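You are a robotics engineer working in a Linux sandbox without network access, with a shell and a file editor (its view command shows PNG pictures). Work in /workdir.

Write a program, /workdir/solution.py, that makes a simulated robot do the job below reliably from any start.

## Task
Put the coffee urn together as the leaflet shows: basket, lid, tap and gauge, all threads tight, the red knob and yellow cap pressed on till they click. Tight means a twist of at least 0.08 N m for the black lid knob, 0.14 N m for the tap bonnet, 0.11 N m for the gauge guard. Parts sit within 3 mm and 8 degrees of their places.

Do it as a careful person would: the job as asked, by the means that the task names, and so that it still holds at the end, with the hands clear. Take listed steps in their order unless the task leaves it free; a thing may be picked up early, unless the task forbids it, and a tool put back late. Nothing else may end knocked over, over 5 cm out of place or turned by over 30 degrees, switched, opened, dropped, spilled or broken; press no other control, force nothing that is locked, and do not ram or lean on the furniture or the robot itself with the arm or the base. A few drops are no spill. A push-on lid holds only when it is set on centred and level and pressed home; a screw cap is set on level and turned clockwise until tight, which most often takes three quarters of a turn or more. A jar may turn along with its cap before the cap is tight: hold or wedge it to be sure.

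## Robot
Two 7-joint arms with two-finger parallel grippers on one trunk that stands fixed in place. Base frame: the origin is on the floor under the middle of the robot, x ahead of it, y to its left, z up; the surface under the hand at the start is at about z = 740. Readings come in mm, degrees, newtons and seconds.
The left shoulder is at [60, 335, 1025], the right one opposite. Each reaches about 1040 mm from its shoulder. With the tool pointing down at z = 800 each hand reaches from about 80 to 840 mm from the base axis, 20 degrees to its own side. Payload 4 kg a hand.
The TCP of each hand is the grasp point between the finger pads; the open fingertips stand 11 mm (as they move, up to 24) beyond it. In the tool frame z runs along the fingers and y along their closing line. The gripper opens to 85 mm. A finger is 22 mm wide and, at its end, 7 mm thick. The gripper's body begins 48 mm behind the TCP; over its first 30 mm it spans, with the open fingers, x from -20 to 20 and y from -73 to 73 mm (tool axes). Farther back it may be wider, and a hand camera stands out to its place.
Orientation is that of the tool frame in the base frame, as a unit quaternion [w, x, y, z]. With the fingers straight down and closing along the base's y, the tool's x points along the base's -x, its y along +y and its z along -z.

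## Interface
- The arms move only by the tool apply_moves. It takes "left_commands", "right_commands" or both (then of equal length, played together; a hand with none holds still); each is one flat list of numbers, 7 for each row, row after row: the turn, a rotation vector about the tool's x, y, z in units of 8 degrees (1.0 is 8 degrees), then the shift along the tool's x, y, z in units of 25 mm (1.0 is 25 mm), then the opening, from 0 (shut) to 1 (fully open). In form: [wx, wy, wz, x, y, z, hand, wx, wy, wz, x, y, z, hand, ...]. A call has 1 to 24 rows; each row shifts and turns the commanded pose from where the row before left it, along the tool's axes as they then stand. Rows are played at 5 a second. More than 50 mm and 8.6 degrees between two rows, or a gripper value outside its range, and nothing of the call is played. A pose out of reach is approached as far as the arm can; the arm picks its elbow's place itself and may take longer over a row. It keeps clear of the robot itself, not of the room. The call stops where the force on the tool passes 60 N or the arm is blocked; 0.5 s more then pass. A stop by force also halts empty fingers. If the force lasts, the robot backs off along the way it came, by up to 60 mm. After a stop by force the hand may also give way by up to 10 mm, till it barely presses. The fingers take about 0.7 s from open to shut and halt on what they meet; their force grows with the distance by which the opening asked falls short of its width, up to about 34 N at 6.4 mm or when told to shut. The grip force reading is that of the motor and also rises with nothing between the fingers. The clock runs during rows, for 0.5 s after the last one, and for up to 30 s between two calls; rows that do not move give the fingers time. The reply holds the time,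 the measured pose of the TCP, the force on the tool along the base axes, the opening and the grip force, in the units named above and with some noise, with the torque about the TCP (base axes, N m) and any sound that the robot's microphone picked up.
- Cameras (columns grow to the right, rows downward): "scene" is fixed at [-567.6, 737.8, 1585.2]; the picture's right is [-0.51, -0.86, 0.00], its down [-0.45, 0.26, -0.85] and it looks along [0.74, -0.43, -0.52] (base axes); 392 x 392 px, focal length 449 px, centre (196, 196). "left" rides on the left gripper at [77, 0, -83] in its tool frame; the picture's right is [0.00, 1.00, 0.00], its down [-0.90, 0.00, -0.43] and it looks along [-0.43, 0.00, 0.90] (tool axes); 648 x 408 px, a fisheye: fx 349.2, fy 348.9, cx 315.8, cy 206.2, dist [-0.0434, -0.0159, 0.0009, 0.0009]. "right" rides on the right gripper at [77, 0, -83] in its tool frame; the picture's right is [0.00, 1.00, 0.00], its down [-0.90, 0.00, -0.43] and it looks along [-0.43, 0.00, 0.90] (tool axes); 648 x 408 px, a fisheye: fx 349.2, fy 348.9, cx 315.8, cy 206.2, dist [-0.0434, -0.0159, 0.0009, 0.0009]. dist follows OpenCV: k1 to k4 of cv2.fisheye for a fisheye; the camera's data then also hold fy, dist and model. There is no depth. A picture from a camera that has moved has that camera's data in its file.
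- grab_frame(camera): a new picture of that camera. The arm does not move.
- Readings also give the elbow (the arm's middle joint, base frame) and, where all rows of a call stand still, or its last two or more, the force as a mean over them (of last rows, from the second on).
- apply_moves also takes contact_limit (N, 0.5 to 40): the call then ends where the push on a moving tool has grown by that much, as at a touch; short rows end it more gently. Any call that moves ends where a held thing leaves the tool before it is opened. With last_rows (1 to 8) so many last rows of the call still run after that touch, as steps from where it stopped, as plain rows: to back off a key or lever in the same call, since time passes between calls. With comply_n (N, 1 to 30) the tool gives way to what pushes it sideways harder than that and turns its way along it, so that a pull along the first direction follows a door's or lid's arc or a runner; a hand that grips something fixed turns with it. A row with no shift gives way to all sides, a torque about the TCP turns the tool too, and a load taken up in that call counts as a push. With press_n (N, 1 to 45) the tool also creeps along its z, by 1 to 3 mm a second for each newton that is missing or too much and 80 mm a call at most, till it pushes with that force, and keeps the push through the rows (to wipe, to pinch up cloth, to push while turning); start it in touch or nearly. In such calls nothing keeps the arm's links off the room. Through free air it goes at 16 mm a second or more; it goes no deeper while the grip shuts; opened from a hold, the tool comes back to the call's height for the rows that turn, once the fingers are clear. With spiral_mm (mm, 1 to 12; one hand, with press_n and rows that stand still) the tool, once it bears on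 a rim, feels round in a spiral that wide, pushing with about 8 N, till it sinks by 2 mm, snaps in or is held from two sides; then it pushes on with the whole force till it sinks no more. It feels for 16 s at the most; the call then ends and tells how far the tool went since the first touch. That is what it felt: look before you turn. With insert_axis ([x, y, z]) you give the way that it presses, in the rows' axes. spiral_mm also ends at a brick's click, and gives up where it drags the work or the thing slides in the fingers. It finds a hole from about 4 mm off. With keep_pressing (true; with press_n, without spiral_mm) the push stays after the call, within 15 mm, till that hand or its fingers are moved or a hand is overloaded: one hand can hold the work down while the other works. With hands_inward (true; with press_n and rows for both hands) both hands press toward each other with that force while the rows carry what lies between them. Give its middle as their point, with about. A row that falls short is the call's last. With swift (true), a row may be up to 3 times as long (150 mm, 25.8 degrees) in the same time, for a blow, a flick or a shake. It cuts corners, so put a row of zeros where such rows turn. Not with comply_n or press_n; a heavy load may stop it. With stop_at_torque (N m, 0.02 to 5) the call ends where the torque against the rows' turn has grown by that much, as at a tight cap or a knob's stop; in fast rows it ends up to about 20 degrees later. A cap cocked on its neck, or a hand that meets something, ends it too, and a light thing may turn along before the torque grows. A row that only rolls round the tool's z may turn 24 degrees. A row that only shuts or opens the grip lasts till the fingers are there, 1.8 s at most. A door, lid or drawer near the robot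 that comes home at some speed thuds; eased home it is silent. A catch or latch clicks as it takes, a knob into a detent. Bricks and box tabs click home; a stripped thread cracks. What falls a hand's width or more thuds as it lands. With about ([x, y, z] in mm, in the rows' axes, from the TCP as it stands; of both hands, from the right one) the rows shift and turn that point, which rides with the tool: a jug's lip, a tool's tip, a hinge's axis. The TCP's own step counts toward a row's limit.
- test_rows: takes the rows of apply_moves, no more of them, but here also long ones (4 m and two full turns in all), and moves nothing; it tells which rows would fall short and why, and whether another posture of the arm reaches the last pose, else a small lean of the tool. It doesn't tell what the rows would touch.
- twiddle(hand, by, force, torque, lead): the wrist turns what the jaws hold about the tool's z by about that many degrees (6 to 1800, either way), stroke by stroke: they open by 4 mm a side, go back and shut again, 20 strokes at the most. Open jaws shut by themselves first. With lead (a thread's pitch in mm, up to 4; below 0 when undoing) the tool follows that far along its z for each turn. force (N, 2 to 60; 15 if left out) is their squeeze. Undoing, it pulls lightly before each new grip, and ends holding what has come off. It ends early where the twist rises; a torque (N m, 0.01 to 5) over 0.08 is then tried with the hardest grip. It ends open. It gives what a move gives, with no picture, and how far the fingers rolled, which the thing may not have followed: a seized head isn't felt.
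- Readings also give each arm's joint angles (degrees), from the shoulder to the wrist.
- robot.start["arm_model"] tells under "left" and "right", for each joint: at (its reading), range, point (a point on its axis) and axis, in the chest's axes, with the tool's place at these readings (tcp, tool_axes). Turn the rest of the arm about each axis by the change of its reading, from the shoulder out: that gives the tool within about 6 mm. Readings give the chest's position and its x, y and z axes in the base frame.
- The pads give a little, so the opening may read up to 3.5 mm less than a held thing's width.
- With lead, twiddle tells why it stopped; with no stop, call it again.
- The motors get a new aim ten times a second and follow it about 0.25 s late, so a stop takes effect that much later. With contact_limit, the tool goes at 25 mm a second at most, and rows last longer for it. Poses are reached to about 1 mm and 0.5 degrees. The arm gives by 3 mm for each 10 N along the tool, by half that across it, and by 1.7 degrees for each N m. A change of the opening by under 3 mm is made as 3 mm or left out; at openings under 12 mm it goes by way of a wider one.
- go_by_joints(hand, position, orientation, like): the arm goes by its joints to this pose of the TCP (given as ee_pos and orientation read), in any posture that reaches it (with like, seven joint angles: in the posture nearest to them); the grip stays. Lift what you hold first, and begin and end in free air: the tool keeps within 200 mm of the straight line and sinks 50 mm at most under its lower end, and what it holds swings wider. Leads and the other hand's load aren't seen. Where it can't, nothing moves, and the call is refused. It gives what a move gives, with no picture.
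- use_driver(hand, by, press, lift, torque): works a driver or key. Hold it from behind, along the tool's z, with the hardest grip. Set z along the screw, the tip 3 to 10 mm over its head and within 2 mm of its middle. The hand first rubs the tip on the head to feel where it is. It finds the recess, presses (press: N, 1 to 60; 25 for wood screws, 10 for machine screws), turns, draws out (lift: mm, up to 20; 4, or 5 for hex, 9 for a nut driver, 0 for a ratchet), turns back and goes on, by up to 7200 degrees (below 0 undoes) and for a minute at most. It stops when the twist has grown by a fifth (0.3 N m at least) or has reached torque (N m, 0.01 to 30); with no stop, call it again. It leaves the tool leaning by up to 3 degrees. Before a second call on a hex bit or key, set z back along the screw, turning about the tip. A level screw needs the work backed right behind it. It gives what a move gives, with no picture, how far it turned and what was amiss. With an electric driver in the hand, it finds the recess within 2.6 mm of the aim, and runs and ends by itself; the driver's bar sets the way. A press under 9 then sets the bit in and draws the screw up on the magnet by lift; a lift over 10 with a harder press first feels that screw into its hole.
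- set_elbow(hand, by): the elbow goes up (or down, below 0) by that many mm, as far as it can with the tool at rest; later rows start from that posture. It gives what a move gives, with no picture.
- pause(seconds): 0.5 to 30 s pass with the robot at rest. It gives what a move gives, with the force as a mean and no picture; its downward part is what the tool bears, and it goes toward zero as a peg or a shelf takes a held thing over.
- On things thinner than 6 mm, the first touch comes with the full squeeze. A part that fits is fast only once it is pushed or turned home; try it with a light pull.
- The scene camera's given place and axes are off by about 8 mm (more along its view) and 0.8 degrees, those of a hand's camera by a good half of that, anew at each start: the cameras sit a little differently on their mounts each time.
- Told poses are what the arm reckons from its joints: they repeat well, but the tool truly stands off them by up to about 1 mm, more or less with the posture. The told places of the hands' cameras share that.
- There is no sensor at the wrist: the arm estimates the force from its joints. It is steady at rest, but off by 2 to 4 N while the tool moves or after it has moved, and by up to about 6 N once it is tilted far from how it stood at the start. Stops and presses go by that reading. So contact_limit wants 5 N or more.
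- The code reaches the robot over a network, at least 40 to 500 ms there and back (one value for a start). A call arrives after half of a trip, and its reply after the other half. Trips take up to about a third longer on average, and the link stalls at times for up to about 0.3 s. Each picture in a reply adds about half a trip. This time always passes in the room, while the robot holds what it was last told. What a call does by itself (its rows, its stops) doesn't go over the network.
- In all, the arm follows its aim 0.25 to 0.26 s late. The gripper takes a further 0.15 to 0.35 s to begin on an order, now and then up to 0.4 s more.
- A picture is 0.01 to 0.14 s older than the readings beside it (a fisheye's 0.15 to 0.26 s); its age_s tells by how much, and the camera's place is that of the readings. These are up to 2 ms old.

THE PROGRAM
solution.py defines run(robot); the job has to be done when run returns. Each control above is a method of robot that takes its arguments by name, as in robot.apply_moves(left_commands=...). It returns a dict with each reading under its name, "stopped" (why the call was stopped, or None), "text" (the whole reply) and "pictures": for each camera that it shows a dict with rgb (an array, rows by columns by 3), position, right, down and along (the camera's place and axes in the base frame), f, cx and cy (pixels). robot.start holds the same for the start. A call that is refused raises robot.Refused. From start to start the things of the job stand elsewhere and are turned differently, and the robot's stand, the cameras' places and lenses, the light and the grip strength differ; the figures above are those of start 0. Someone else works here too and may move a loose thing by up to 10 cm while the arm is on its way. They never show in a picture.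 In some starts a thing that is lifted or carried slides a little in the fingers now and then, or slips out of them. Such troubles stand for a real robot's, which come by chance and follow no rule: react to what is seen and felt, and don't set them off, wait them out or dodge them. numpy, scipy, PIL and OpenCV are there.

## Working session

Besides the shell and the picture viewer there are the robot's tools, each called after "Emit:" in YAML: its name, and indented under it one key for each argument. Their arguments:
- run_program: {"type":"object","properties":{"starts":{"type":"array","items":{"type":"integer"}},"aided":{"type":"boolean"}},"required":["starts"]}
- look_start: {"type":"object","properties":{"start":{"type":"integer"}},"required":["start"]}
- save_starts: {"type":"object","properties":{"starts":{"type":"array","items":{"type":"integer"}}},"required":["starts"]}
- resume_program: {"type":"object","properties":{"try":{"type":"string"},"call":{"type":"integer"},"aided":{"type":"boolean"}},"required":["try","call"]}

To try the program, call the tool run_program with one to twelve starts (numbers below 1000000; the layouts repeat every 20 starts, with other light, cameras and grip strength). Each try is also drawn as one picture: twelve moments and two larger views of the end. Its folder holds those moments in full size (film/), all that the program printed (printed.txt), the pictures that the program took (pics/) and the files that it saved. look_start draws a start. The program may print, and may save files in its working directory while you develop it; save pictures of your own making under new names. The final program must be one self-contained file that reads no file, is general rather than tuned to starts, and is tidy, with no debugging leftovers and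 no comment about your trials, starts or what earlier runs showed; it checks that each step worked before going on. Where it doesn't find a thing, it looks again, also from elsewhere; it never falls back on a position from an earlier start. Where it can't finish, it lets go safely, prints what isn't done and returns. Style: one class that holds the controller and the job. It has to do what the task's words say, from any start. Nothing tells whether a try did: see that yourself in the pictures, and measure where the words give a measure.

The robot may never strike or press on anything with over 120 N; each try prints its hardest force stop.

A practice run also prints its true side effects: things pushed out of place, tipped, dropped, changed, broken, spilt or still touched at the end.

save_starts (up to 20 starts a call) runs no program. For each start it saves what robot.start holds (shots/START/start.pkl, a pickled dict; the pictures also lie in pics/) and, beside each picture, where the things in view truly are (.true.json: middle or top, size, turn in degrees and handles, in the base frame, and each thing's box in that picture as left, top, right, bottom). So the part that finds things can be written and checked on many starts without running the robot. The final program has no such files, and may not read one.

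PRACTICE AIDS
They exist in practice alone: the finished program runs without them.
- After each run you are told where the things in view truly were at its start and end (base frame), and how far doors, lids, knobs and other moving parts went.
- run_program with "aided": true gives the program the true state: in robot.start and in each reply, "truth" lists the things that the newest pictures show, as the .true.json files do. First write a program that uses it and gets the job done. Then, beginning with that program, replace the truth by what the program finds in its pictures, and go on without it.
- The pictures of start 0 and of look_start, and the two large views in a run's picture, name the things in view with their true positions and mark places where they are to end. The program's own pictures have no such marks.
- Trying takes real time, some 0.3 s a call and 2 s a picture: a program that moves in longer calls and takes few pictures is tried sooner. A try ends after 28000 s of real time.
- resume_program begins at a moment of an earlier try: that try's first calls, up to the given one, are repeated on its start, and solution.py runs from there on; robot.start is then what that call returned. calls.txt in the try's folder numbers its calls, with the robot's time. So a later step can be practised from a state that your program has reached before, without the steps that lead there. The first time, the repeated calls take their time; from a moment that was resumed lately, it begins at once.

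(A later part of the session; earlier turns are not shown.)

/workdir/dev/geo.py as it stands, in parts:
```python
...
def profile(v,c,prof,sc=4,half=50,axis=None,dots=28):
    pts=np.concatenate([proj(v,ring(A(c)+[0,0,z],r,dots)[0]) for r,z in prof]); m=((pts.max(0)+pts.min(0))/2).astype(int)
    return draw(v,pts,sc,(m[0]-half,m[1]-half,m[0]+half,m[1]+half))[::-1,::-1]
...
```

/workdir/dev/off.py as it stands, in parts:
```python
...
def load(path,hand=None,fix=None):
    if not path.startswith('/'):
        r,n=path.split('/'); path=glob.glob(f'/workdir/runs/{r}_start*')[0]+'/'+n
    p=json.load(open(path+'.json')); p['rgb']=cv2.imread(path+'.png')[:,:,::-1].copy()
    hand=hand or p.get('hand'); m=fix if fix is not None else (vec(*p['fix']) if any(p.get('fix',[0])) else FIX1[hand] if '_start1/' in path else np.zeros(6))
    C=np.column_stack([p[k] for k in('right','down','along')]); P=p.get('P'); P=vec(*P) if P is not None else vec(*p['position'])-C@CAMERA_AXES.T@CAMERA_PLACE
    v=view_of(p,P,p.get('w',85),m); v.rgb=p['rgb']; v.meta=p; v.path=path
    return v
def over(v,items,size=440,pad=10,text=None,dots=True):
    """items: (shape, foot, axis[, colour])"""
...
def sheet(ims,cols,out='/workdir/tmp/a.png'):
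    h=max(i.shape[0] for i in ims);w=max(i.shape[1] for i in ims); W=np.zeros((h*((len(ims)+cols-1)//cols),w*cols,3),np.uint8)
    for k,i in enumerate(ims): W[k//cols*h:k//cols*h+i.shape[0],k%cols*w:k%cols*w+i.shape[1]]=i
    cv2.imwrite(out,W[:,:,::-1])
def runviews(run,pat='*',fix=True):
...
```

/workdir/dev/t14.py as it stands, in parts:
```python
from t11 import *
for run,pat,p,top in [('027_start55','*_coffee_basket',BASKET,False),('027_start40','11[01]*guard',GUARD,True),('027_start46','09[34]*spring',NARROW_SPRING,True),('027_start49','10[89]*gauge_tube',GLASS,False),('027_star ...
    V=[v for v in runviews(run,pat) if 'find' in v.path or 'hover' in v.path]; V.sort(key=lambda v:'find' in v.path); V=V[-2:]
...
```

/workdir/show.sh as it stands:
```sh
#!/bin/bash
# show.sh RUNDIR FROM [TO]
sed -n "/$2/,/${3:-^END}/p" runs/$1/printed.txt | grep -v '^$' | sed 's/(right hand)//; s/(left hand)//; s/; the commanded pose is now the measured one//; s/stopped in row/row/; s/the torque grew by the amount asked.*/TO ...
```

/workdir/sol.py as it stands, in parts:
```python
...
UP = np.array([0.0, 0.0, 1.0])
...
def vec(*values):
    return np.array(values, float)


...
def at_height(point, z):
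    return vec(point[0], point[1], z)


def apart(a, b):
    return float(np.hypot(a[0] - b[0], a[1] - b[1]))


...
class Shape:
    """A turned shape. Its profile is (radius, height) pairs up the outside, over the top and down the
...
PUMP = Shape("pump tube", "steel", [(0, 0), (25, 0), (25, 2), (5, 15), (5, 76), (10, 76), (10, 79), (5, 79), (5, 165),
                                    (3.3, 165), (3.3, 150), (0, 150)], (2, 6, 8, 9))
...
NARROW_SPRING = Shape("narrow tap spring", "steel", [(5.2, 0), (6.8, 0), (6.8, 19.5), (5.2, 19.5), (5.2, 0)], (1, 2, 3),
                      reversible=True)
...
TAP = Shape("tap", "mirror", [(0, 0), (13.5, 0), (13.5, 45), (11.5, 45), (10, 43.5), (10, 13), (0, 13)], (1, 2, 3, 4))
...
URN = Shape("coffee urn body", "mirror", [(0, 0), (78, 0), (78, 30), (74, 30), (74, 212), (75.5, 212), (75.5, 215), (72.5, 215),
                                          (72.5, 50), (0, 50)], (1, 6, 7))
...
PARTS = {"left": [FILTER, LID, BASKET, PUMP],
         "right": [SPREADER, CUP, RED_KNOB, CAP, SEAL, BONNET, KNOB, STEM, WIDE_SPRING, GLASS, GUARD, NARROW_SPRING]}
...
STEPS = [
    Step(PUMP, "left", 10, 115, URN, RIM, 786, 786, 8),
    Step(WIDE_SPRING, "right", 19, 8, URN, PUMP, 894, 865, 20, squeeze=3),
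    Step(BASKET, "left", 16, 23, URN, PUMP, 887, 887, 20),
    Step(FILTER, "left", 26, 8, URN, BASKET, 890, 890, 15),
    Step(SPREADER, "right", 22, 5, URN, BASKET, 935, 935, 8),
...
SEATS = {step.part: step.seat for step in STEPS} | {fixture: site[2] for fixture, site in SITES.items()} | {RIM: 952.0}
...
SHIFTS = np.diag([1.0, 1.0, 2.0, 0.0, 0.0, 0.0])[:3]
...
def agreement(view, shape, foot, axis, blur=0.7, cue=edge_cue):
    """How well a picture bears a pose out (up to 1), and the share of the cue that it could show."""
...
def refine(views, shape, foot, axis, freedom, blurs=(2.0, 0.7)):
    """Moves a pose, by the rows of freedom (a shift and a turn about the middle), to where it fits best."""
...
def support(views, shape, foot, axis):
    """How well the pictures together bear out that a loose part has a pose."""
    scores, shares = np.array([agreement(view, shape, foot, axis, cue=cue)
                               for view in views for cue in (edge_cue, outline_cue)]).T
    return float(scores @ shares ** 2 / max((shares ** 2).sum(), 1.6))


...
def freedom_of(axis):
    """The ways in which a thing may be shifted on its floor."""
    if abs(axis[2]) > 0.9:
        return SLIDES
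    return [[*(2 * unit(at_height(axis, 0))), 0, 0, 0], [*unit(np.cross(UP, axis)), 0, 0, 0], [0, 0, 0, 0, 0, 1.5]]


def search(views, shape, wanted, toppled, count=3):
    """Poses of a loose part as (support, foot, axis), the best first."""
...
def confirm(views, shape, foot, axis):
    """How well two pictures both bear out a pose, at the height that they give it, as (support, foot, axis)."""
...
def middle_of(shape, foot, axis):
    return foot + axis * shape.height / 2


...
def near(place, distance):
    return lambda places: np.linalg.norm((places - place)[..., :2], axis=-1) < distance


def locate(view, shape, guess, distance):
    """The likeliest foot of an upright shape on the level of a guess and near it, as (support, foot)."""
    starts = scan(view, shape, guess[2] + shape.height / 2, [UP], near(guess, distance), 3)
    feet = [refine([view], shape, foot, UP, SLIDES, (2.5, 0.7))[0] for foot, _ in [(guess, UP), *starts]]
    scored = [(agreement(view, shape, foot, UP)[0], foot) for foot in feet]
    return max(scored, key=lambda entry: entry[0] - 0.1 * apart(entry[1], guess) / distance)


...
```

```bash
cd /workdir && cat dev/off.py dev/t11.py; grep -h -E '^   seat ' runs/030_*/printed.txt | sed 's/  */ /g; s/ seat //' | awk -F'[][]' '{a[$1]=a[$1] " [" $2 "]"} END{for(k in a) print k, a[k]}' | sort
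```

```text
import sys, json, glob, os, time
sys.path.insert(0,'/workdir')
from sol import *
import sol
np.set_printoptions(precision=2,suppress=True,linewidth=170)
FIX1={'right':vec(1.95,-6.28,-7.2,.32,-.12,.14),'left':vec(-4.65,2.94,9.06,.24,.22,.34)}
def load(path,hand=None,fix=None):
    if not path.startswith('/'):
        r,n=path.split('/'); path=glob.glob(f'/workdir/runs/{r}_start*')[0]+'/'+n
    p=json.load(open(path+'.json')); p['rgb']=cv2.imread(path+'.png')[:,:,::-1].copy()
    hand=hand or p.get('hand'); m=fix if fix is not None else (vec(*p['fix']) if any(p.get('fix',[0])) else FIX1[hand] if '_start1/' in path else np.zeros(6))
    C=np.column_stack([p[k] for k in('right','down','along')]); P=p.get('P'); P=vec(*P) if P is not None else vec(*p['position'])-C@CAMERA_AXES.T@CAMERA_PLACE
    v=view_of(p,P,p.get('w',85),m); v.rgb=p['rgb']; v.meta=p; v.path=path
    return v
def over(v,items,size=440,pad=10,text=None,dots=True):
    """items: (shape, foot, axis[, colour])"""
    P=[(project(v,it[1]+edges_of(it[0],it[1],it[2],v.eye)[0]),it[3] if len(it)>3 else (255,0,255)) for it in items]
    a=np.concatenate([p for p,_ in P]); a=np.clip(a,[-20,-20],[668,428]); m=(a.max(0)+a.min(0))/2; half=(a.max(0)-a.min(0)).max()/2+pad; sc=size/2/half
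    M=np.array([[-sc,0,sc*m[0]+size/2],[0,-sc,sc*m[1]+size/2]])
    im=cv2.warpAffine(v.rgb,M,(size,size),flags=cv2.INTER_CUBIC)
    if dots:
        for p,c in P:
            for q in p@M[:,:2].T+M[:,2]: cv2.circle(im,(int(q[0]*16),int(q[1]*16)),16,c,-1,cv2.LINE_AA,4)
    cv2.putText(im,text or items[0][0].name,(3,14),0,.45,(255,255,0),1,cv2.LINE_AA)
    return im
def sheet(ims,cols,out='/workdir/tmp/a.png'):
    h=max(i.shape[0] for i in ims);w=max(i.shape[1] for i in ims); W=np.zeros((h*((len(ims)+cols-1)//cols),w*cols,3),np.uint8)
    for k,i in enumerate(ims): W[k//cols*h:k//cols*h+i.shape[0],k%cols*w:k%cols*w+i.shape[1]]=i
    cv2.imwrite(out,W[:,:,::-1])
def runviews(run,pat='*',fix=True):
    d=glob.glob(f'/workdir/runs/{run}_start*')[0] if '_' not in run else '/workdir/runs/'+run
    M={}
    for f in sorted(glob.glob(d+'/[0-9]*.json')):
        p=json.load(open(f))
        if any(p['fix']): M[p['hand']]=vec(*p['fix'])
    out=[]
    for f in sorted(glob.glob(d+f'/{pat}.json')):
        out.append(load(f[:-5],fix=M.get(json.load(open(f))['hand'],np.zeros(6)) if fix else np.zeros(6)))
    return out
def rect(v,z,x0,x1,y0,y1,s=2):
    X,Y=np.meshgrid(np.arange(x1,x0,-1/s),np.arange(y1,y0,-1/s),indexing='ij')
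    p=project(v,np.stack([X,Y,z+0*X],-1)).astype(np.float32)
    return cv2.remap(v.rgb,p,None,cv2.INTER_LINEAR)
from off import *
def T(v,n): return [t for t in v.meta['truth'] if t['name']==n][0]
def test(run,pat,p,lying=True):
    for v in runviews(run,pat):
        try: t=T(v,p.name)
        except IndexError: continue
        c=vec(*t['centre']); best=None
        for a in circle(36):
            f,ax=refine([v],p,c-a*p.height/2,a,freedom_of(a)); s=support([v],p,f,ax)
            if best is None or s>best[0]: best=(s,f,ax)
        s,f,ax=best; sk=project(v,f+skin_of(p,f,ax,v.eye)); col=sample(colour_map(v,p.colour),sk)[at_pixels(v.free,sk)].mean()
        r=search([v],p,near(c,140),True,5)
        print(os.path.basename(v.path),'at truth %.2f'%s,'edge %.2f %.2f'%agreement(v,p,f,ax),'outl %.2f %.2f'%agreement(v,p,f,ax,cue=outline_cue),'col %.2f'%col,'search',[(round(x[0],2),round(apart(middle_of(p,*x[1:]),c))) for x in r[:3]])
if __name__=='__main__':
    test('027_start46','096*',NARROW_SPRING); test('027_start55','089*',NARROW_SPRING); test('027_start46','1*over_right*',NARROW_SPRING)
    test('027_start49','0[34]*over_right*',GUARD)
black lid knob   [0.59 0.7 ] [0.62 0.66] [0.56 0.5 ] [0.59 0.62] [0.6 0.6] [0.58 0.56]
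coffee basket   [0.62 0.78] [0.66 0.75] [0.61 0.74] [0.7 0.74] [0.68 0.78] [0.7 0.76] [0.66 0.8 ]
gauge cap   [0.7 0.81] [0.7 0.79]
gauge guard   [0.71 0.52] [0.46 0.62]
gauge seal   [0.3 0.37] [0.28 0.67] [0.3 0.54] [0.25 0.6 ] [0.2 0.44]
gauge tube   [0.73 0.51] [0.7 0.49] [0.74 0.49] [0.76 0.47] [0.74 0.49]
mesh filter   [0.71 0.74] [0.69 0.82] [0.7 0.79] [0.73 0.81] [0.73 0.83] [0.75 0.84] [0.71 0.82]
narrow tap spring   [0.5 0.81] [0.46 0.79] [0.47 0.7 ] [0.47 0.73] [0.45 0.66]
pump tube   [0.5 0.55] [0.54 0.58] [0.5 0.56] [0.53 0.49] [0.52 0.67] [0.61 0.45] [0.45 0.62] [0.53 0.56]
red tap knob   [0.58 0.96] [0.67 0.94] [0.67 0.95] [0.7 0.95] [0.71 0.95]
seat cup   [0.35 0.58] [0.2 0.54] [0.34 0.68] [0.31 0.6 ] [0.24 0.47]
tap bonnet   [0.63 0.86] [0.66 0.82] [0.67 0.85] [0.64 0.84] [0.58 0.8 ]
tap stem   [0.49 0.36] [0.4 0.22] [0.53 0.18] [0.37 0.15] [0.44 0.2 ]
urn lid   [0.54 0.42] [0.67 0.51] [0.5 0.56] [0.54 0.37] [0.71 0.61] [0.64 0.62]
water spreader   [0.78 0.83] [0.81 0.88] [0.79 0.84] [0.83 0.83] [0.85 0.8 ] [0.8 0.79]
wide basket spring   [0.28 0.78] [0.29 0.51] [0.26 0.4 ] [0.3 0.43] [0.31 0.51] [0.29 0.42] [0.29 0.6 ]
```

```bash
cd /workdir && cat > dev/t16.py <<'E'
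from off import *
for k,step in enumerate(STEPS):
    prev=[s for s in STEPS[:k] if s.site is step.site]
    rows=[]
    for run in ['030_start60','030_start61','030_start69','030_start70','030_start76']:
        ck=f'/workdir/runs/{run}/ck_{min(k+1,14):02d}.ck'
        if not os.path.exists(ck): continue
        c=json.load(open(ck)); site=vec(*c['sites'][step.site.name])
        foot=at_height(site,step.seat)
        if prev: fs=sorted(glob.glob(f'/workdir/runs/{run}/*_seat_{prev[-1].part.name.replace(" ","_")}.json'))[-2:]
        elif step.site is URN: fs=[]
        else: fs=sorted(glob.glob(f'/workdir/runs/{run}/*_seat_{"black_lid_knob" if step.site is TAP else "red_tap_knob"}.json'))[-2:]
        rows.append([round(locate(load(f[:-5]),step.part,foot,4)[0],2) for f in fs])
    print(step.part.name,rows)
E
cd dev && python3 t16.py
```

```text
pump tube [[], [], [], [], []]
wide basket spring [[0.3, 0.49], [0.25, 0.5], [0.22, 0.65], [0.16, 0.62], [0.09, 0.5]]
coffee basket [[0.05, 0.17], [0.18, 0.11], [0.23, 0.12], [0.05, 0.13], [0.25, 0.14]]
mesh filter [[0.29, 0.26], [0.29, 0.29], [0.3, 0.22], [0.33, 0.26], [0.28, 0.27]]
water spreader [[0.26, 0.29], [0.21, 0.3], [0.19, 0.29], [0.21, 0.28], [0.18, 0.25]]
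urn lid [[0.18, 0.3], [0.23, 0.25], [0.2, 0.3], [0.19, 0.26], [0.2, 0.24]]
black lid knob [[0.01, 0.0], [0.0, 0.0], [0.01, 0.0], [0.01, 0.0], [0.0, 0.0]]
seat cup [[-0.0, 0.0], [-0.0, 0.0], [-0.0, 0.0], [-0.0, 0.0], [-0.0, 0.0]]
tap stem [[0.2, 0.03], [0.16, 0.02], [0.19, 0.0], [0.13, 0.03], [0.16, 0.05]]
narrow tap spring [[0.3, 0.63], [0.31, 0.49], [0.37, 0.64], [0.28, 0.48], [0.28, 0.6]]
tap bonnet [[0.09, 0.01], [0.1, 0.05], [0.1, 0.08], [0.11, 0.04], [0.07, 0.05]]
red tap knob [[0.0, 0.0], [0.0, 0.0], [0.0, 0.0], [0.0, 0.0], [0.0, 0.0]]
gauge seal [[0.0, 0.0], [0.0, 0.0], [0.0, 0.0], [0.0, 0.0], [0.0, 0.0]]
gauge tube [[0.03, 0.36], [0.04, 0.13], [0.04, 0.38], [0.04, 0.48], [0.06, 0.31]]
gauge guard [[0.15, 0.08], [0.12, 0.13], [0.19, 0.05], [0.16, 0.08], [0.21, 0.21]]
gauge cap [[0.0, 0.0], [], [], [0.0, 0.0], []]
```

```bash
cd /workdir && cat > dev/t17.py <<'E'
from off import *
ims=[]
for k in (1,9):
    step=STEPS[k]
    for run in ['030_start60','030_start61','030_start69','030_start70','030_start76']:
        c=json.load(open(f'/workdir/runs/{run}/ck_{k+1:02d}.ck')); foot=at_height(vec(*c['sites'][step.site.name]),step.seat)
        row=[]
        for s in (STEPS[k-1],step):
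            f=sorted(glob.glob(f'/workdir/runs/{run}/*_seat_{s.part.name.replace(" ","_")}.json'))[-2]
            v=load(f[:-5]); sc,ft=locate(v,step.part,foot,4)
            row.append((round(sc,2),round(agreement(v,step.part,ft,UP,cue=outline_cue)[0],2)))
            if run in('030_start60','030_start69'): ims.append(over(v,[(step.part,foot,UP)],size=330,pad=35,dots=False))
        print(step.part.name,row)
sheet(ims,4)
E
cd dev && python3 t17.py
```

```text
wide basket spring [(0.3, 0.18), (0.28, 0.36)]
wide basket spring [(0.25, 0.1), (0.29, 0.24)]
wide basket spring [(0.22, 0.15), (0.3, 0.27)]
wide basket spring [(0.16, 0.08), (0.31, 0.24)]
wide basket spring [(0.09, 0.08), (0.29, 0.13)]
narrow tap spring [(0.3, -0.07), (0.5, -0.05)]
narrow tap spring [(0.31, -0.03), (0.46, -0.01)]
narrow tap spring [(0.37, 0.03), (0.47, -0.05)]
narrow tap spring [(0.28, -0.05), (0.47, -0.05)]
narrow tap spring [(0.28, -0.06), (0.45, -0.02)]
```

View /workdir/tmp/a.png

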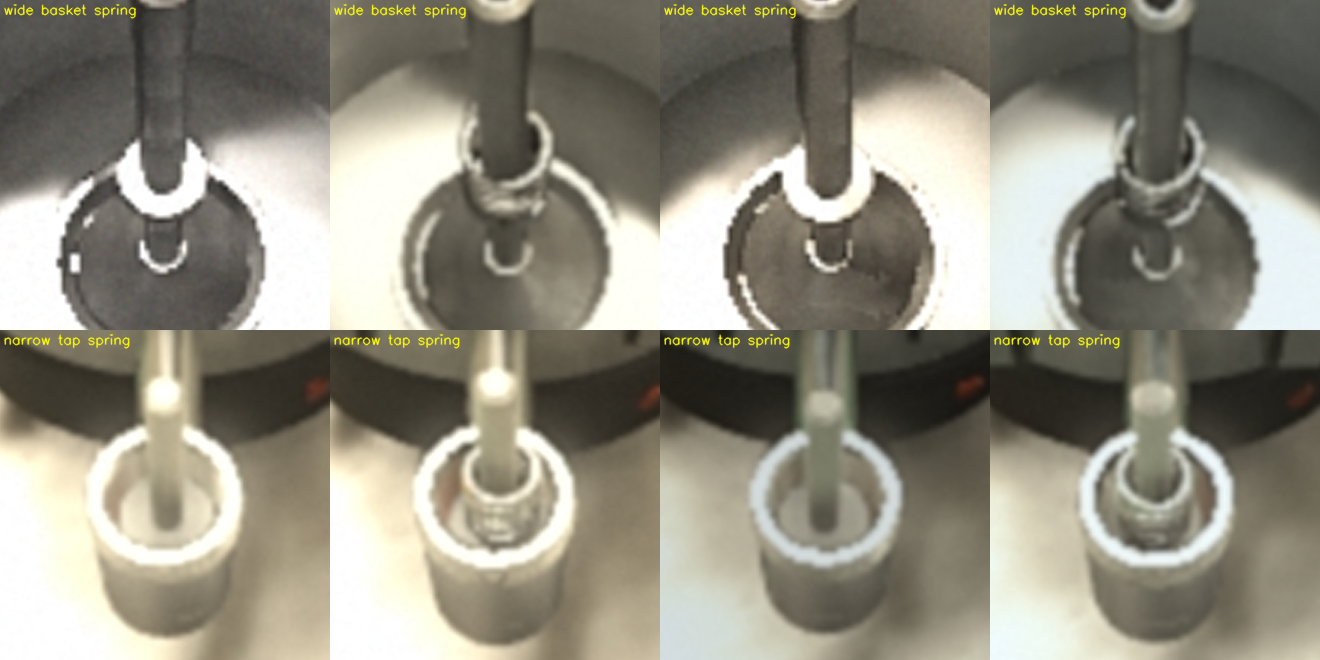

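```bash
cd /workdir && cat > dev/t17.py <<'E'
from off import *
import re
def tight(v,shape,foot,r=1.6):
    g=[vec(x,y,0) for x in np.arange(-r,r+.01,.4) for y in np.arange(-r,r+.01,.4)]
    return max(agreement(v,shape,foot+d,UP)[0] for d in g)
for k in (1,9):
    step=STEPS[k]; p=step.part; ri,ro,h=p.profile[0,0],p.radius,p.height
    ring=Shape('r','steel',[(ri,h-1.8),(ro,h-1.8),(ro,h-.5),(ri,h-.5),(ri,h-1.8)],(2,3))
    for run in ['030_start60','030_start61','030_start66','030_start69','030_start70','030_start75','030_start76','027_start43','027_start40','027_start49']:
        if not os.path.exists(f'/workdir/runs/{run}/ck_{k+1:02d}.ck'): continue
        row=[]
        for s in (STEPS[k-1],step):
            fs=sorted(glob.glob(f'/workdir/runs/{run}/*_seat_{s.part.name.replace(" ","_")}.json'))
            f=fs[-2] if run[:3]=='030' else fs[-1]
            v=load(f[:-5]); c=json.load(open(f'/workdir/runs/{run}/ck_{k+1:02d}.ck'))
            if 'sites' not in c: continue
            site=vec(*c['sites'][step.site.name])
            g=PUMP if k==1 else TAP
            _,ft=locate(v,g,at_height(site,SEATS[g]),6)
            foot=at_height(ft,step.seat)
            row.append((round(tight(v,p,foot),2),round(tight(v,ring,foot),2),round(apart(ft,site),1)))
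        print(step.part.name,run,row)
E
cd dev && python3 t17.py
```

```text
wide basket spring 030_start60 [(0.12, 0.04, 1.8), (0.28, 0.27, 2.1)]
wide basket spring 030_start61 [(0.09, -0.04, 0.9), (0.28, 0.26, 0.2)]
wide basket spring 030_start66 [(0.15, 0.05, 2.1), (0.28, 0.35, 2.7)]
wide basket spring 030_start69 [(0.12, -0.01, 0.9), (0.3, 0.33, 1.6)]
wide basket spring 030_start70 [(0.08, -0.01, 1.8), (0.31, 0.28, 1.8)]
wide basket spring 030_start75 [(0.06, -0.03, 1.6), (0.29, 0.28, 1.8)]
wide basket spring 030_start76 [(0.06, -0.02, 2.2), (0.29, 0.3, 2.3)]
wide basket spring 027_start43 [(0.05, -0.05, 1.0), (0.21, 0.21, 0.7)]
wide basket spring 027_start40 [(0.21, 0.05, 0.6), (0.29, 0.3, 1.3)]
wide basket spring 027_start49 [(0.09, -0.09, 0.8), (0.27, 0.28, 0.9)]
narrow tap spring 030_start60 [(0.12, -0.01, 0.6), (0.49, 0.4, 0.4)]
narrow tap spring 030_start61 [(0.28, 0.14, 0.3), (0.46, 0.37, 0.3)]
narrow tap spring 030_start69 [(0.13, 0.02, 0.1), (0.47, 0.4, 0.3)]
narrow tap spring 030_start70 [(0.18, 0.07, 0.3), (0.47, 0.4, 0.1)]
narrow tap spring 030_start76 [(0.21, 0.1, 0.3), (0.45, 0.39, 0.1)]
narrow tap spring 027_start43 [(0.11, 0.01, 0.5), (0.46, 0.37, 0.4)]
narrow tap spring 027_start40 [(0.12, 0.03, 0.2), (0.5, 0.5, 0.1)]
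narrow tap spring 027_start49 [(0.13, 0.01, 0.3), (0.46, 0.34, 0.1)]
```

```bash
cd /workdir && cat > dev/t17.py <<'E'
from off import *
def tight(v,shape,foot,r=2.5):
    g=[vec(x,y,0) for x in np.arange(-r,r+.01,.5) for y in np.arange(-r,r+.01,.5) if np.hypot(x,y)<r+.2]
    return max(agreement(v,shape,foot+d,UP)[0] for d in g)
for k,step in enumerate(STEPS):
    p=step.part; A=[];B=[]
    prev=[s for s in STEPS[:k] if s.site is step.site]
    for run in ['030_start60','030_start61','030_start66','030_start69','030_start70','030_start75','030_start76','027_start43','027_start40','027_start49']:
        ck=f'/workdir/runs/{run}/ck_{min(k+1,15):02d}.ck'
        if not os.path.exists(ck): continue
        c=json.load(open(ck))
        if 'sites' not in c: continue
        foot=at_height(vec(*c['sites'][step.site.name]),step.seat)
        for s,out in ((prev[-1] if prev else None,A),(step,B)):
            if s is None: continue
            fs=sorted(glob.glob(f'/workdir/runs/{run}/*_seat_{s.part.name.replace(" ","_")}.json'))
            if not fs: continue
            v=load((fs[-2] if run[:3]=='030' else fs[-1])[:-5])
            out.append(tight(v,p,foot))
    print(p.name,'absent',np.sort(A),'present',np.sort(B))
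E
cd dev && python3 t17.py
```

```text
pump tube absent [] present [0.45 0.5  0.52 0.53 0.54 0.55 0.56 0.56 0.61 0.63]
wide basket spring absent [0.06 0.07 0.08 0.08 0.08 0.11 0.13 0.13 0.17 0.21] present [0.21 0.27 0.28 0.28 0.29 0.29 0.29 0.3  0.3  0.31]
coffee basket absent [0.01 0.01 0.02 0.03 0.03 0.03 0.04 0.04 0.04 0.06] present [0.46 0.6  0.62 0.65 0.66 0.67 0.67 0.68 0.69 0.7 ]
mesh filter absent [0.16 0.21 0.24 0.26 0.27 0.3  0.3  0.3  0.31 0.35] present [0.57 0.68 0.69 0.7  0.7  0.7  0.72 0.72 0.73 0.74]
water spreader absent [0.18 0.19 0.21 0.21 0.21 0.23 0.24 0.29 0.35] present [0.75 0.77 0.77 0.78 0.8  0.81 0.82 0.84 0.84]
urn lid absent [0.03 0.05 0.05 0.07 0.1  0.1  0.11 0.15 0.18] present [0.32 0.49 0.53 0.54 0.61 0.63 0.67 0.67 0.71]
black lid knob absent [0.   0.   0.   0.   0.   0.   0.   0.01 0.01] present [0.55 0.55 0.58 0.59 0.6  0.6  0.6  0.6  0.62]
seat cup absent [] present [0.03 0.04 0.12 0.17 0.18 0.18 0.24 0.3 ]
tap stem absent [0.18 0.18 0.19 0.2  0.21 0.22 0.23 0.24] present [0.37 0.39 0.45 0.46 0.48 0.49 0.5  0.52]
narrow tap spring absent [0.13 0.16 0.17 0.18 0.2  0.21 0.22 0.29] present [0.45 0.46 0.46 0.46 0.47 0.47 0.49 0.5 ]
tap bonnet absent [0.03 0.04 0.04 0.05 0.06 0.07 0.08 0.09] present [0.59 0.62 0.64 0.64 0.65 0.66 0.68 0.69]
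red tap knob absent [ 0.  0. -0. -0.  0. -0. -0. -0.] present [0.57 0.64 0.66 0.66 0.68 0.69 0.7  0.71]
gauge seal absent [] present [0.15 0.19 0.21 0.21 0.24 0.24 0.26 0.27]
gauge tube absent [0.02 0.02 0.02 0.03 0.03 0.03 0.04] present [0.7  0.71 0.71 0.73 0.73 0.74 0.76]
gauge guard absent [0.1  0.12 0.13] present [0.47 0.65 0.7 ]
gauge cap absent [0. 0. 0.] present [0.62 0.7  0.71]
```

```bash
cd /workdir && cat > dev/t18.py <<'E'
from off import *
BY={s.name.replace(' ','_'):s for s in [*PARTS['left'],*PARTS['right']]}
for run in sys.argv[2:]:
    fs=sorted(glob.glob(f'/workdir/runs/{run}/*_find_{sys.argv[1]}.json'))
    for a,b in zip(fs[::2],fs[1::2]):
        views=[load(a[:-5]),load(b[:-5])]; p=BY[os.path.basename(a)[9:-5]]
        t=[t for t in views[1].meta['truth'] if t['name']==p.name]
        if not t: continue
        c=vec(*t[0]['centre'])
        if apart(c,views[1].eye)>130 or c[2]>830: continue
        for s,foot,axis in search(views[1:],p,near(c,60),t[0]['tilt']>10,5)[:1]:
            free=refine(views,p,foot,axis,[*freedom_of(axis),SHIFTS[2]],(3.,1.5,.7)); fix=refine(views,p,foot,axis,freedom_of(axis))
            print(run,os.path.basename(b)[:-5],c,t[0]['tilt'],'fix',middle_of(p,*fix)-c,np.array([support([v],p,*fix) for v in views]),'free',middle_of(p,*free)-c,np.array([support([v],p,*free) for v in views]))
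E
cd dev && python3 t18.py gauge_guard 030_start60 030_start69 030_start70 030_start61; python3 t18.py '[nws]*' 030_start60 030_start69  030_start70
```

```text
030_start60 141_find_gauge_guard [ 544. -407.  752.] 92 fix [ 0.91 -0.47  0.85] [0.53 0.6 ] free [ 1.21 -0.09  3.34] [0.48 0.6 ]
030_start60 145_find_gauge_guard [ 698. -291.  752.] 92 fix [ 1.14 -0.6   0.85] [0.6  0.54] free [0.99 1.2  9.26] [0.56 0.47]
030_start60 149_find_gauge_guard [590. -96. 810.] 0 fix [0.75 0.32 0.5 ] [0.6  0.79] free [ 0.71  0.41 -0.05] [0.59 0.79]
030_start69 136_find_gauge_guard [ 615. -418.  760.] 90 fix [ 0.88 -1.11 -2.15] [0.4  0.31] free [ 0.98 -0.96 -0.29] [0.4  0.34]
030_start69 140_find_gauge_guard [727. -96. 752.] 92 fix [-0.17 -0.71  0.85] [0.56 0.62] free [-0.84 -0.4   7.85] [0.49 0.48]
030_start69 143_find_gauge_guard [727. -96. 752.] 92 fix [-0.35 -0.86  0.85] [0.53 0.56] free [-1.1  -0.24 11.08] [0.44 0.36]
030_start69 146_find_gauge_guard [727. -96. 752.] 92 fix [-0.26 -0.83  0.85] [0.58 0.58] free [-1.03 -0.72 10.16] [0.45 0.43]
030_start69 158_find_gauge_guard [727. -61. 752.] 92 fix [ 0.46 -0.75  0.85] [0.58 0.59] free [-0.36 -0.53 10.5 ] [0.42 0.4 ]
030_start69 162_find_gauge_guard [ 648. -254.  810.] 0 fix [ 0.99 -1.16  0.5 ] [0.71 0.83] free [ 0.98 -1.11  0.79] [0.71 0.83]
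030_start70 141_find_gauge_guard [ 771. -425.  810.] 0 fix [-0.09 -0.02  0.5 ] [0.49 0.65] free [-0.08 -0.27 -0.76] [0.5  0.66]
030_start70 145_find_gauge_guard [ 699. -265.  810.] 0 fix [0.45 0.21 0.5 ] [0.66 0.76] free [ 0.45  0.14 -0.04] [0.67 0.76]
030_start61 137_find_gauge_guard [ 613. -437.  810.] 0 fix [1.15 1.43 0.5 ] [0.51 0.65] free [1.25 1.57 1.1 ] [0.52 0.64]
030_start60 058_find_wide_basket_spring [475. -91. 756.] 0 fix [ 0.64  0.33 -0.25] [0.74 0.87] free [0.59 0.69 1.08] [0.74 0.87]
030_start60 076_find_water_spreader [ 565. -126.  753.] 0 fix [0.32 0.75 0.  ] [0.78 0.72] free [ 0.31  0.75 -0.62] [0.78 0.7 ]
030_start60 095_find_seat_cup [365. -91. 754.] 0 fix [0.52 0.82 0.  ] [0.82 0.84] free [0.52 0.97 0.5 ] [0.83 0.84]
030_start60 107_find_narrow_tap_spring [ 419. -320.  755.] 0 fix [ 1.03  0.39 -0.25] [0.5  0.56] free [1.08 0.53 0.44] [0.5  0.56]
030_start60 109_find_narrow_tap_spring [ 419. -320.  755.] 0 fix [ 1.56 -0.02 -0.25] [0.52 0.56] free [ 1.58 -0.06 -0.29] [0.52 0.56]
030_start60 111_find_narrow_tap_spring [ 419. -320.  755.] 0 fix [ 1.05  0.25 -0.25] [0.55 0.61] free [ 1.03  0.28 -0.4 ] [0.55 0.61]
030_start69 057_find_wide_basket_spring [ 525. -241.  756.] 0 fix [-0.44  0.03 -0.25] [0.72 0.88] free [-0.36 -0.02  0.8 ] [0.72 0.88]
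030_start69 075_find_water_spreader [ 615. -276.  753.] 0 fix [-0.37 -0.    0.  ] [0.79 0.81] free [-0.3   0.01 -0.33] [0.79 0.8 ]
030_start69 094_find_seat_cup [ 415. -241.  754.] 0 fix [ 0.27 -0.03  0.  ] [0.8  0.86] free [0.3  0.01 0.21] [0.81 0.86]
030_start69 106_find_narrow_tap_spring [ 391. -517.  750.] 0 fix [ 0.23 -0.41 -0.25] [0.71 0.71] free [ 0.36 -0.28  0.42] [0.71 0.71]
030_start70 057_find_wide_basket_spring [ 625. -241.  756.] 0 fix [-0.2   0.23 -0.25] [0.78 0.9 ] free [-0.26  0.36 -1.34] [0.78 0.9 ]
030_start70 080_find_water_spreader [ 715. -276.  753.] 0 fix [0.01 0.21 0.  ] [0.83 0.79] free [ 0.04  0.05 -0.68] [0.82 0.78]
030_start70 099_find_seat_cup [ 515. -241.  754.] 0 fix [-0.39  0.14  0.  ] [0.81 0.8 ] free [-0.39  0.17 -0.23] [0.81 0.8 ]
030_start70 111_find_narrow_tap_spring [ 492. -529.  750.] 0 fix [ 0.36  0.13 -0.25] [0.73 0.67] free [0.46 0.26 0.99] [0.74 0.67]
```

```bash
cd /workdir && W=200 ./show.sh 030_start60 '^== narrow' '^== tap bonnet' | head -14; W=200 ./show.sh 030_start70 '^== black' '^== seat' | head -30;  W=200 ./show.sh 030_start70 '^== tap bonnet' '^== gauge seal' | cut -c1-140; grep -h sides runs/030_*/printed.txt | sed 's/np.float64//g; s/\(\.[0-9][0-9]\)[0-9]\{4,\}/\1/g' | cut -c1-100
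```

```text
== narrow tap spring t=696 call 349
 confirm [0.55, 0.53, 0.09]
 confirm [0.54, 0.04, 0.19]
 confirm [0.58, 0.06]
 found 0.61 [ 420.05 -319.75 754.75] [0. 0. 1.] true [419.0, -320.0, 755.0] z[745.0, 765.0]
 grips [11, 16, 178, 201]
 hover narrow tap spring [ 419.37 -319.86 745. ] 0.58 [-0.68 -0.11 0. ] 60.0 0.0
 down [0.83 0.36 0.51] t=721.0 r [ 420.2 -319.5 778.6] hd 59.7 F [ 0.4 -1.1 -1.7] Tz 0.26 w 30.0 0.1 
 held [-0.66 -0. 33.6 ] 13.6
 grip narrow tap spring 0.42 0.44 [-3. 0. -0.46] -11.999999999942283
 aim narrow tap spring tap 0.67 [612.24 42.28 799. ] [ 0.2 -0.04 0. ]
 true guide - inhand [613.0, 43.0, 946.0] z[936.0, 956.0]
 lower narrow tap spring [ 0.25 0.95 -0.1 ] t=735.8 r [613.1 42.8 868.5] hd -31.6 F [-1.3 -1.2 5.4] Tz 0.24 w 13.6 21.0 
 seat narrow tap spring [0.5 0.81]
== black lid knob t=514 call 280
 confirm [0.71]
 found 0.75 [ 675.15 -471.26 759. ] [0. 0. 1.] true [675.0, -471.0, 759.0] z[745.0, 773.0]
 grips [0, 0, 4, 107]
 hover black lid knob [ 675.18 -471.42 745. ] 0.47 [ 0.03 -0.16 0. ] -15.0 0.0
 down [ 0.92 -0.18 0.92] t=525.8 r [ 676.1 -471.6 780.9] hd -15.1 F [ 0.3 -0.9 1.4] Tz 0.12 w 49.5 0.1 
 held [-0.9 -0. 35.9] 33.5
 grip black lid knob 0.37 0.46 [-0.59 0. -1.04] -1.9999999999426927
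 aim black lid knob urn lid 0.55 [497.24 -39.23 946. ] [ 0.26 -0.55 206. ]
 true guide [498.0, -39.0, 967.0] z[946.0, 989.0] inhand [496.0, -39.0, 1058.0] tilt 0 z[1044.0, 1072.0]
 lower black lid knob [ 0.25 -0.09 -0.49] t=539.5 r [ 498.1 -38.4 1015.4] hd 34.4 F [1.4 1. 1.8] Tz 0.14 w 33.5 44.1 row 6 : TOUCH
 turn 220 t=554.9 r [ 497.4 -39.3 1014.8] hd -76.2 F [-1.5 0.9 6.1] Tz -0.09 w 33.5 44.6 
 turn 439 t=568.5 r [ 497. -38.8 1010.5] hd -75.6 F [0.8 2. 4.7] Tz -0.13 w 33.5 44.4 
 turn 660 t=581.8 r [ 497.7 -39.2 1009.9] hd -76.0 F [1.4 3.1 6.1] Tz 0.01 w 33.5 45.2 
 turn 880 t=598.2 r [ 497.4 -39.8 1008.9] hd -76.0 F [0. 1.1 6.5] Tz -0.01 w 33.1 44.5 
 turn 1040 t=610.2 r [ 497.7 -39.6 1007.3] hd -15.8 F [0.7 1.2 6.5] Tz 0.03 w 33.5 45.1 
 turn 1047 t=617.3 r [ 496.6 -38.5 1008.1] hd 136.9 F [0.3 1.9 2. ] Tz -0.04 w 33.5 44.8 row 4 : TORQUE
 turn 1090 t=624.5 r [ 497. -38.6 1012.4] hd 100.7 F [1.3 0.9 3.1] Tz 0.03 w 33.5 44.5 row 12 : TORQUE
 turn 1112 t=631.0 r [ 497.9 -39.3 1012.3] hd 122.1 F [1.7 0.5 1.5] Tz 0.1 w 33.5 45.0 row 7 : TORQUE
 turn 1183 t=640.6 r [ 497.8 -38.8 1012.3] hd 73.2 F [0.5 0.2 0.5] Tz 0.01 w 33.1 44.0 row 20 : TORQUE
 turn 1187 t=646.1 r [ 497.6 -38.1 1012.3] hd 140.2 F [0.4 0.5 1. ] Tz -0.18 w 33.5 44.8 row 3 : TORQUE
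 turn 1195 t=651.6 r [ 497.7 -39. 1012.6] hd 136.3 F [0.5 0. 3.1] Tz 0.01 w 33.9 44.5 row 3 : TORQUE
 turn 1201 t=656.2 r [ 497.2 -38.2 1011.8] hd 137.7 F [-0.7 0.5 0.6] Tz 0.0 w 33.5 45.0 row 3 : TORQUE
 ELBOW raised right 662.3
 seat black lid knob [0.6 0.6]
 SEATED black lid knob [497.0, -38.0, 991.0] z[977.0, 1005.0] want 977
== seat cup t=666 call 336
== tap bonnet t=769 call 396
 confirm [0.87, 0.13]
 found 0.86 [ 590.06 -300.85 756.5 ] [0. 0. 1.] true [590.0, -301.0, 756.0] z[745.0, 768.0]
 grips [1, 2, 14, 137]
 hover tap bonnet [ 590.25 -300.93 745. ] 0.84 [ 0.19 -0.08 0. ] 30.0 0.0
 down [-0.05 0.63 0.53] t=781.7 r [ 590.2 -300.3 776.3] hd 30.1 F [ 0.9 -0.5 -0.4] Tz 0.09 w 52.6 0.2 
 held [-0.08 0. 31.3 ] 35.9
 grip tap bonnet 0.56 0.59 [ 0.47 0. -0.01] 1.9999999999426927
 aim tap bonnet tap 0.7 [ 615.25 -104.49 799. ] [-0.08 0.03 0. ]
 true guide - inhand [615.0, -104.0, 946.0] z[935.0, 958.0]
 lower tap bonnet [0.04 0.49 0.1 ] t=795.4 r [ 615.6 -104.1 872.4] hd -28.8 F [ 0.6 -1.2 1.6] Tz 0.15 w 35.9 43.9 row 13 : TOUCH
 turn 87 t=803.5 r [ 615.6 -103.5 871.3] hd -72.8 F [-0.1 0.7 6.6] Tz 0.19 w 34.7 45.2 
 turn 176 t=812.6 r [ 615.4 -102.9 868.2] hd -73.3 F [2.1 0.8 7.9] Tz -0.08 w 35.1 44.1 
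 turn 264 t=821.6 r [ 615.3 -103. 864.8] hd -73.2 F [-0.1 4.9 8.1] Tz 0.02 w 35.1 45.1 
 turn 352 t=831.7 r [ 615.2 -103. 865.1] hd -72.8 F [3.6 5.8 5.7] Tz -0.01 w 35.5 44.7 
 turn 440 t=840.7 r [ 614.7 -103.2 866.2] hd -73.0 F [1.6 7.5 6.5] Tz -0.03 w 35.9 44.1 
 turn 527 t=849.2 r [ 615.3 -105.6 865.5] hd -72.8 F [1.3 8.9 7.8] Tz 0.06 w 35.9 45.0 
 turn 615 t=857.1 r [ 615. -106. 865.1] hd -73.2 F [1.3 2.1 6.8] Tz 0.03 w 35.9 45.1 
 turn 704 t=865.3 r [ 615.5 -107.1 863.1] hd -73.4 F [-1.5 2.7 5.9] Tz 0.01 w 35.9 44.1 
 turn 792 t=873.0 r [ 615.4 -107.3 863.9] hd -73.2 F [ 1.6 -3.6 8.9] Tz 0.04 w 35.9 44.9 
 turn 880 t=882.3 r [ 615.8 -107.8 864.1] hd -73.2 F [-2.4 -7.3 6.3] Tz 0.01 w 35.5 45.3 
 turn 968 t=890.4 r [ 616. -107.2 864.6] hd -72.6 F [ 0.3 -11. 5.7] Tz 0.07 w 34.7 44.6 
 turn 1039 t=898.5 r [ 616.7 -103.8 864.6] hd -56.7 F [ 1.6 -10.5 7.2] Tz -0.09 w 34.7 44.5 
 turn 1067 t=906.6 r [ 615. -102.8 863.9] hd -12.2 F [2.7 0.6 0.4] Tz -0.03 w 34.7 45.2 row 8 : TORQUE
 turn 1096 t=912.5 r [ 614.8 -102.7 866.2] hd -14.2 F [1.1 0.5 0.3] Tz 0.06 w 35.1 45.2 row 9 : TORQUE
 turn 1184 t=922.0 r [ 616.9 -101.6 865.5] hd -72.6 F [3.2 3.5 6.4] Tz -0.12 w 35.1 45.1 
 turn 1246 t=934.0 r [ 614. -102.2 861. ] hd -47.3 F [1.9 0.8 1.2] Tz -0.01 w 35.5 44.7 row 17 : TORQUE
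 turn 1281 t=942.4 r [ 615.5 -104.7 866.2] hd -20.0 F [ 1.2 -2.6 0.7] Tz -0.13 w 35.5 45.0 row 11 : TORQUE
 turn 1282 t=947.8 r [ 615.7 -105.5 866.7] hd 13.4 F [ 0.3 -0.3 -0.1] Tz -0.12 w 35.1 45.0 row 2 : TORQUE
 turn 1284 t=952.2 r [ 615.9 -105.6 866.6] hd 13.3 F [ 2.4 -0.6 1.4] Tz -0.21 w 35.1 44.3 row 2 : TORQUE
 turn 1285 t=957.3 r [ 615.6 -105.8 866.9] hd 13.8 F [ 3.6 -0.1 -1.5] Tz -0.15 w 35.1 44.8 row 2 : TORQUE
 ELBOW raised right 963.5
 seat tap bonnet [0.64 0.84]
 SEATED tap bonnet [617.0, -106.0, 847.0] z[835.0, 858.0] want 835.5
== red tap knob t=965 call 477
 confirm [0.71]
 found 0.82 [ 584.48 -365.85 760.5 ] [0. 0. 1.] true [585.0, -366.0, 760.0] z[745.0, 776.0]
 grips [0, 2, 13, 140]
 hover red tap knob [ 585.42 -366. 745. ] 0.60 [ 0.93 -0.15 0. ] 0.0 0.0
 down [ 0.08 0.2 -0.16] t=977.6 r [ 585.5 -365.8 781.7] hd 0.2 F [0.6 0.6 0.6] Tz 0.09 w 37.8 0.0 
 held [-0.09 0. 36.7 ] 21.8
 grip red tap knob 0.47 0.47 [0. 0. 0.] 0.0
 aim red tap knob tap bonnet 0.54 [ 616.9 -106.17 835.5 ] [ 1.65 -1.67 36.5 ]
 true guide [617.0, -106.0, 847.0] z[835.0, 858.0] inhand [615.0, -104.0, 950.0] tilt 0 z[935.0, 966.0]
 lower red tap knob [-0.07 0.33 -0.1 ] t=992.0 r [ 616.8 -106. 905.6] hd -29.1 F [ 0. -1.1 3.5] Tz 0.11 w 21.8 44.9 
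 press 12 t=993.8 r [ 617.9 -105.4 903.6] hd -29.1 F [-0.2 -0.1 11. ] Tz 0.13 w 21.8 44.6 
 press 19 t=995.6 r [ 618.2 -105.4 903. ] hd -29.1 F [-3. -0.8 18.7] Tz 0.14 w 21.8 44.6 
 steady t=1014.7 l [446.6 -9.8 985.3] hd 60.8 F [-4.6 5. 17.1] Tz 0.18 w 0.0 36.1 
 press 25 t=1016.5 r [ 617.7 -104.2 920.8] hd -29.1 F [-1.4 -1. 19.7] Tz 0.24 w 0.0 34.8 
 HEARD snap t 1018.2
 press 31 t=1018.2 r [ 618.1 -104. 922.1] hd -29.1 F [-4.9 -1.8 31.8] Tz 0.09 w 0.0 34.9 snap
 steady t=1018.2 l [446.6 -9.9 985.4] hd 60.9 F [-3. 3.9 14.8] Tz 0.19 w 0.0 36.4 snap
 seat red tap knob [0.7 0.95]
 SEATED red tap knob [617.0, -106.0, 884.0] z[868.0, 899.0] want 867.5
== gauge seal t=1032 call 517
   sides -12.0 [((-0.00), (-18.0)), ((0.33), (167.5))]
   sides -108.0 [((0.13), (-107.0)), ((0.02), (73.0))]
   sides -32.0 [((0.29), (-31.5)), ((0.00), (148.0))]
   sides -9.0 [((0.02), (-13.5)), ((0.34), (170.5))]
   sides -108.0 [((0.31), (-107.5)), ((0.01), (69.5))]
   sides -32.0 [((0.23), (-32.0)), ((-0.00), (140.5))]
   sides -78.0 [((0.00), (-85.5)), ((0.22), (102.0))]
   sides 37.0 [((0.21), (39.0)), ((0.02), (-146.0))]
   sides -28.0 [((0.29), (-29.5)), ((0.00), (156.5))]
   sides -1.0 [((0.02), (-9.0)), ((0.52), (-180.0))]
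   sides -108.0 [((0.26), (-106.5)), ((0.02), (67.0))]
   sides -32.0 [((0.32), (-30.5)), ((-0.00), (151.5))]
   sides 13.0 [((0.03), (9.5)), ((0.37), (-167.0))]
   sides -98.0 [((0.20), (-98.0)), ((0.05), (75.5))]
   sides -32.0 [((0.35), (-31.0))]
   sides 14.0 [((0.01), (22.0)), ((0.40), (-167.0))]
   sides -100.0 [((0.36), (-99.0))]
   sides -30.0 [((0.31), (-29.0)), ((0.01), (157.0))]
   sides -89.0 [((0.01), (-82.5)), ((0.26), (90.0))]
   sides 28.0 [((0.33), (29.5))]
   sides -29.0 [((0.34), (-29.0))]
   sides 4.0 [((0.41), (4.0))]
   sides -27.0 [((0.33), (-28.0))]
```

```bash
cd /workdir && cat > dev/t19.py <<'E'
from off import *
ims=[]
for a,b in ((106,107),(108,109),(110,111)):
    views=[runviews('030_start60',f'{n}_*')[0] for n in (a,b)]
    p=NARROW_SPRING
    for s,f,ax in search(views[1:],p,near(vec(419,-320,0),140),True,5)[:3]:
        c=confirm(views,p,f,ax); print(b,round(s,2),round(c[0],2),middle_of(p,*c[1:]),c[2])
        if c[0]>.3: ims+=[over(v,[(p,*c[1:])],size=300,pad=25) for v in views]
print([(t['name'],t['centre']) for t in views[1].meta['truth']])
sheet(ims,4)
E
cd dev && python3 t19.py
```

```text
107 0.59 0.55 [ 374.56 -260.75  745.79] [0. 0. 1.]
107 0.57 0.53 [ 420.03 -319.61  754.75] [0. 0. 1.]
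107 0.26 0.25 [ 496.35 -437.22  751.95] [-0.97 -0.23  0.  ]
109 0.59 0.45 [ 374.95 -261.29  745.26] [0. 0. 1.]
109 0.55 0.54 [ 420.56 -320.02  754.75] [0. 0. 1.]
109 0.22 0.07 [ 503.78 -464.93  725.82] [-0.25  0.97  0.  ]
111 0.62 0.58 [ 420.05 -319.75  754.75] [0. 0. 1.]
111 0.59 0.58 [ 374.4  -260.71  745.01] [0. 0. 1.]
111 0.17 0.15 [ 437.72 -220.17  757.04] [0.94 0.33 0.  ]
[('coffee urn body', [526.0, 94.0, 847.0]), ('pump tube', [495.0, 113.0, 868.0]), ('coffee basket', [495.0, 113.0, 911.0]), ('mesh filter', [495.0, 114.0, 901.0]), ('water spreader', [495.0, 113.0, 943.0]), ('urn lid', [497.0, 113.0, 967.0]), ('seat cup', [611.0, 42.0, 821.0]), ('tap stem', [611.0, 42.0, 849.0]), ('narrow tap spring', [419.0, -320.0, 755.0]), ('gauge seal', [374.0, -261.0, 749.0]), ('gauge tube', [590.0, -231.0, 807.0]), ('black lid knob', [497.0, 113.0, 991.0]), ('tap bonnet', [440.0, -151.0, 756.0]), ('red tap knob', [435.0, -216.0, 760.0]), ('gauge guard', [544.0, -407.0, 752.0]), ('gauge cap', [331.0, -235.0, 754.0])]
```

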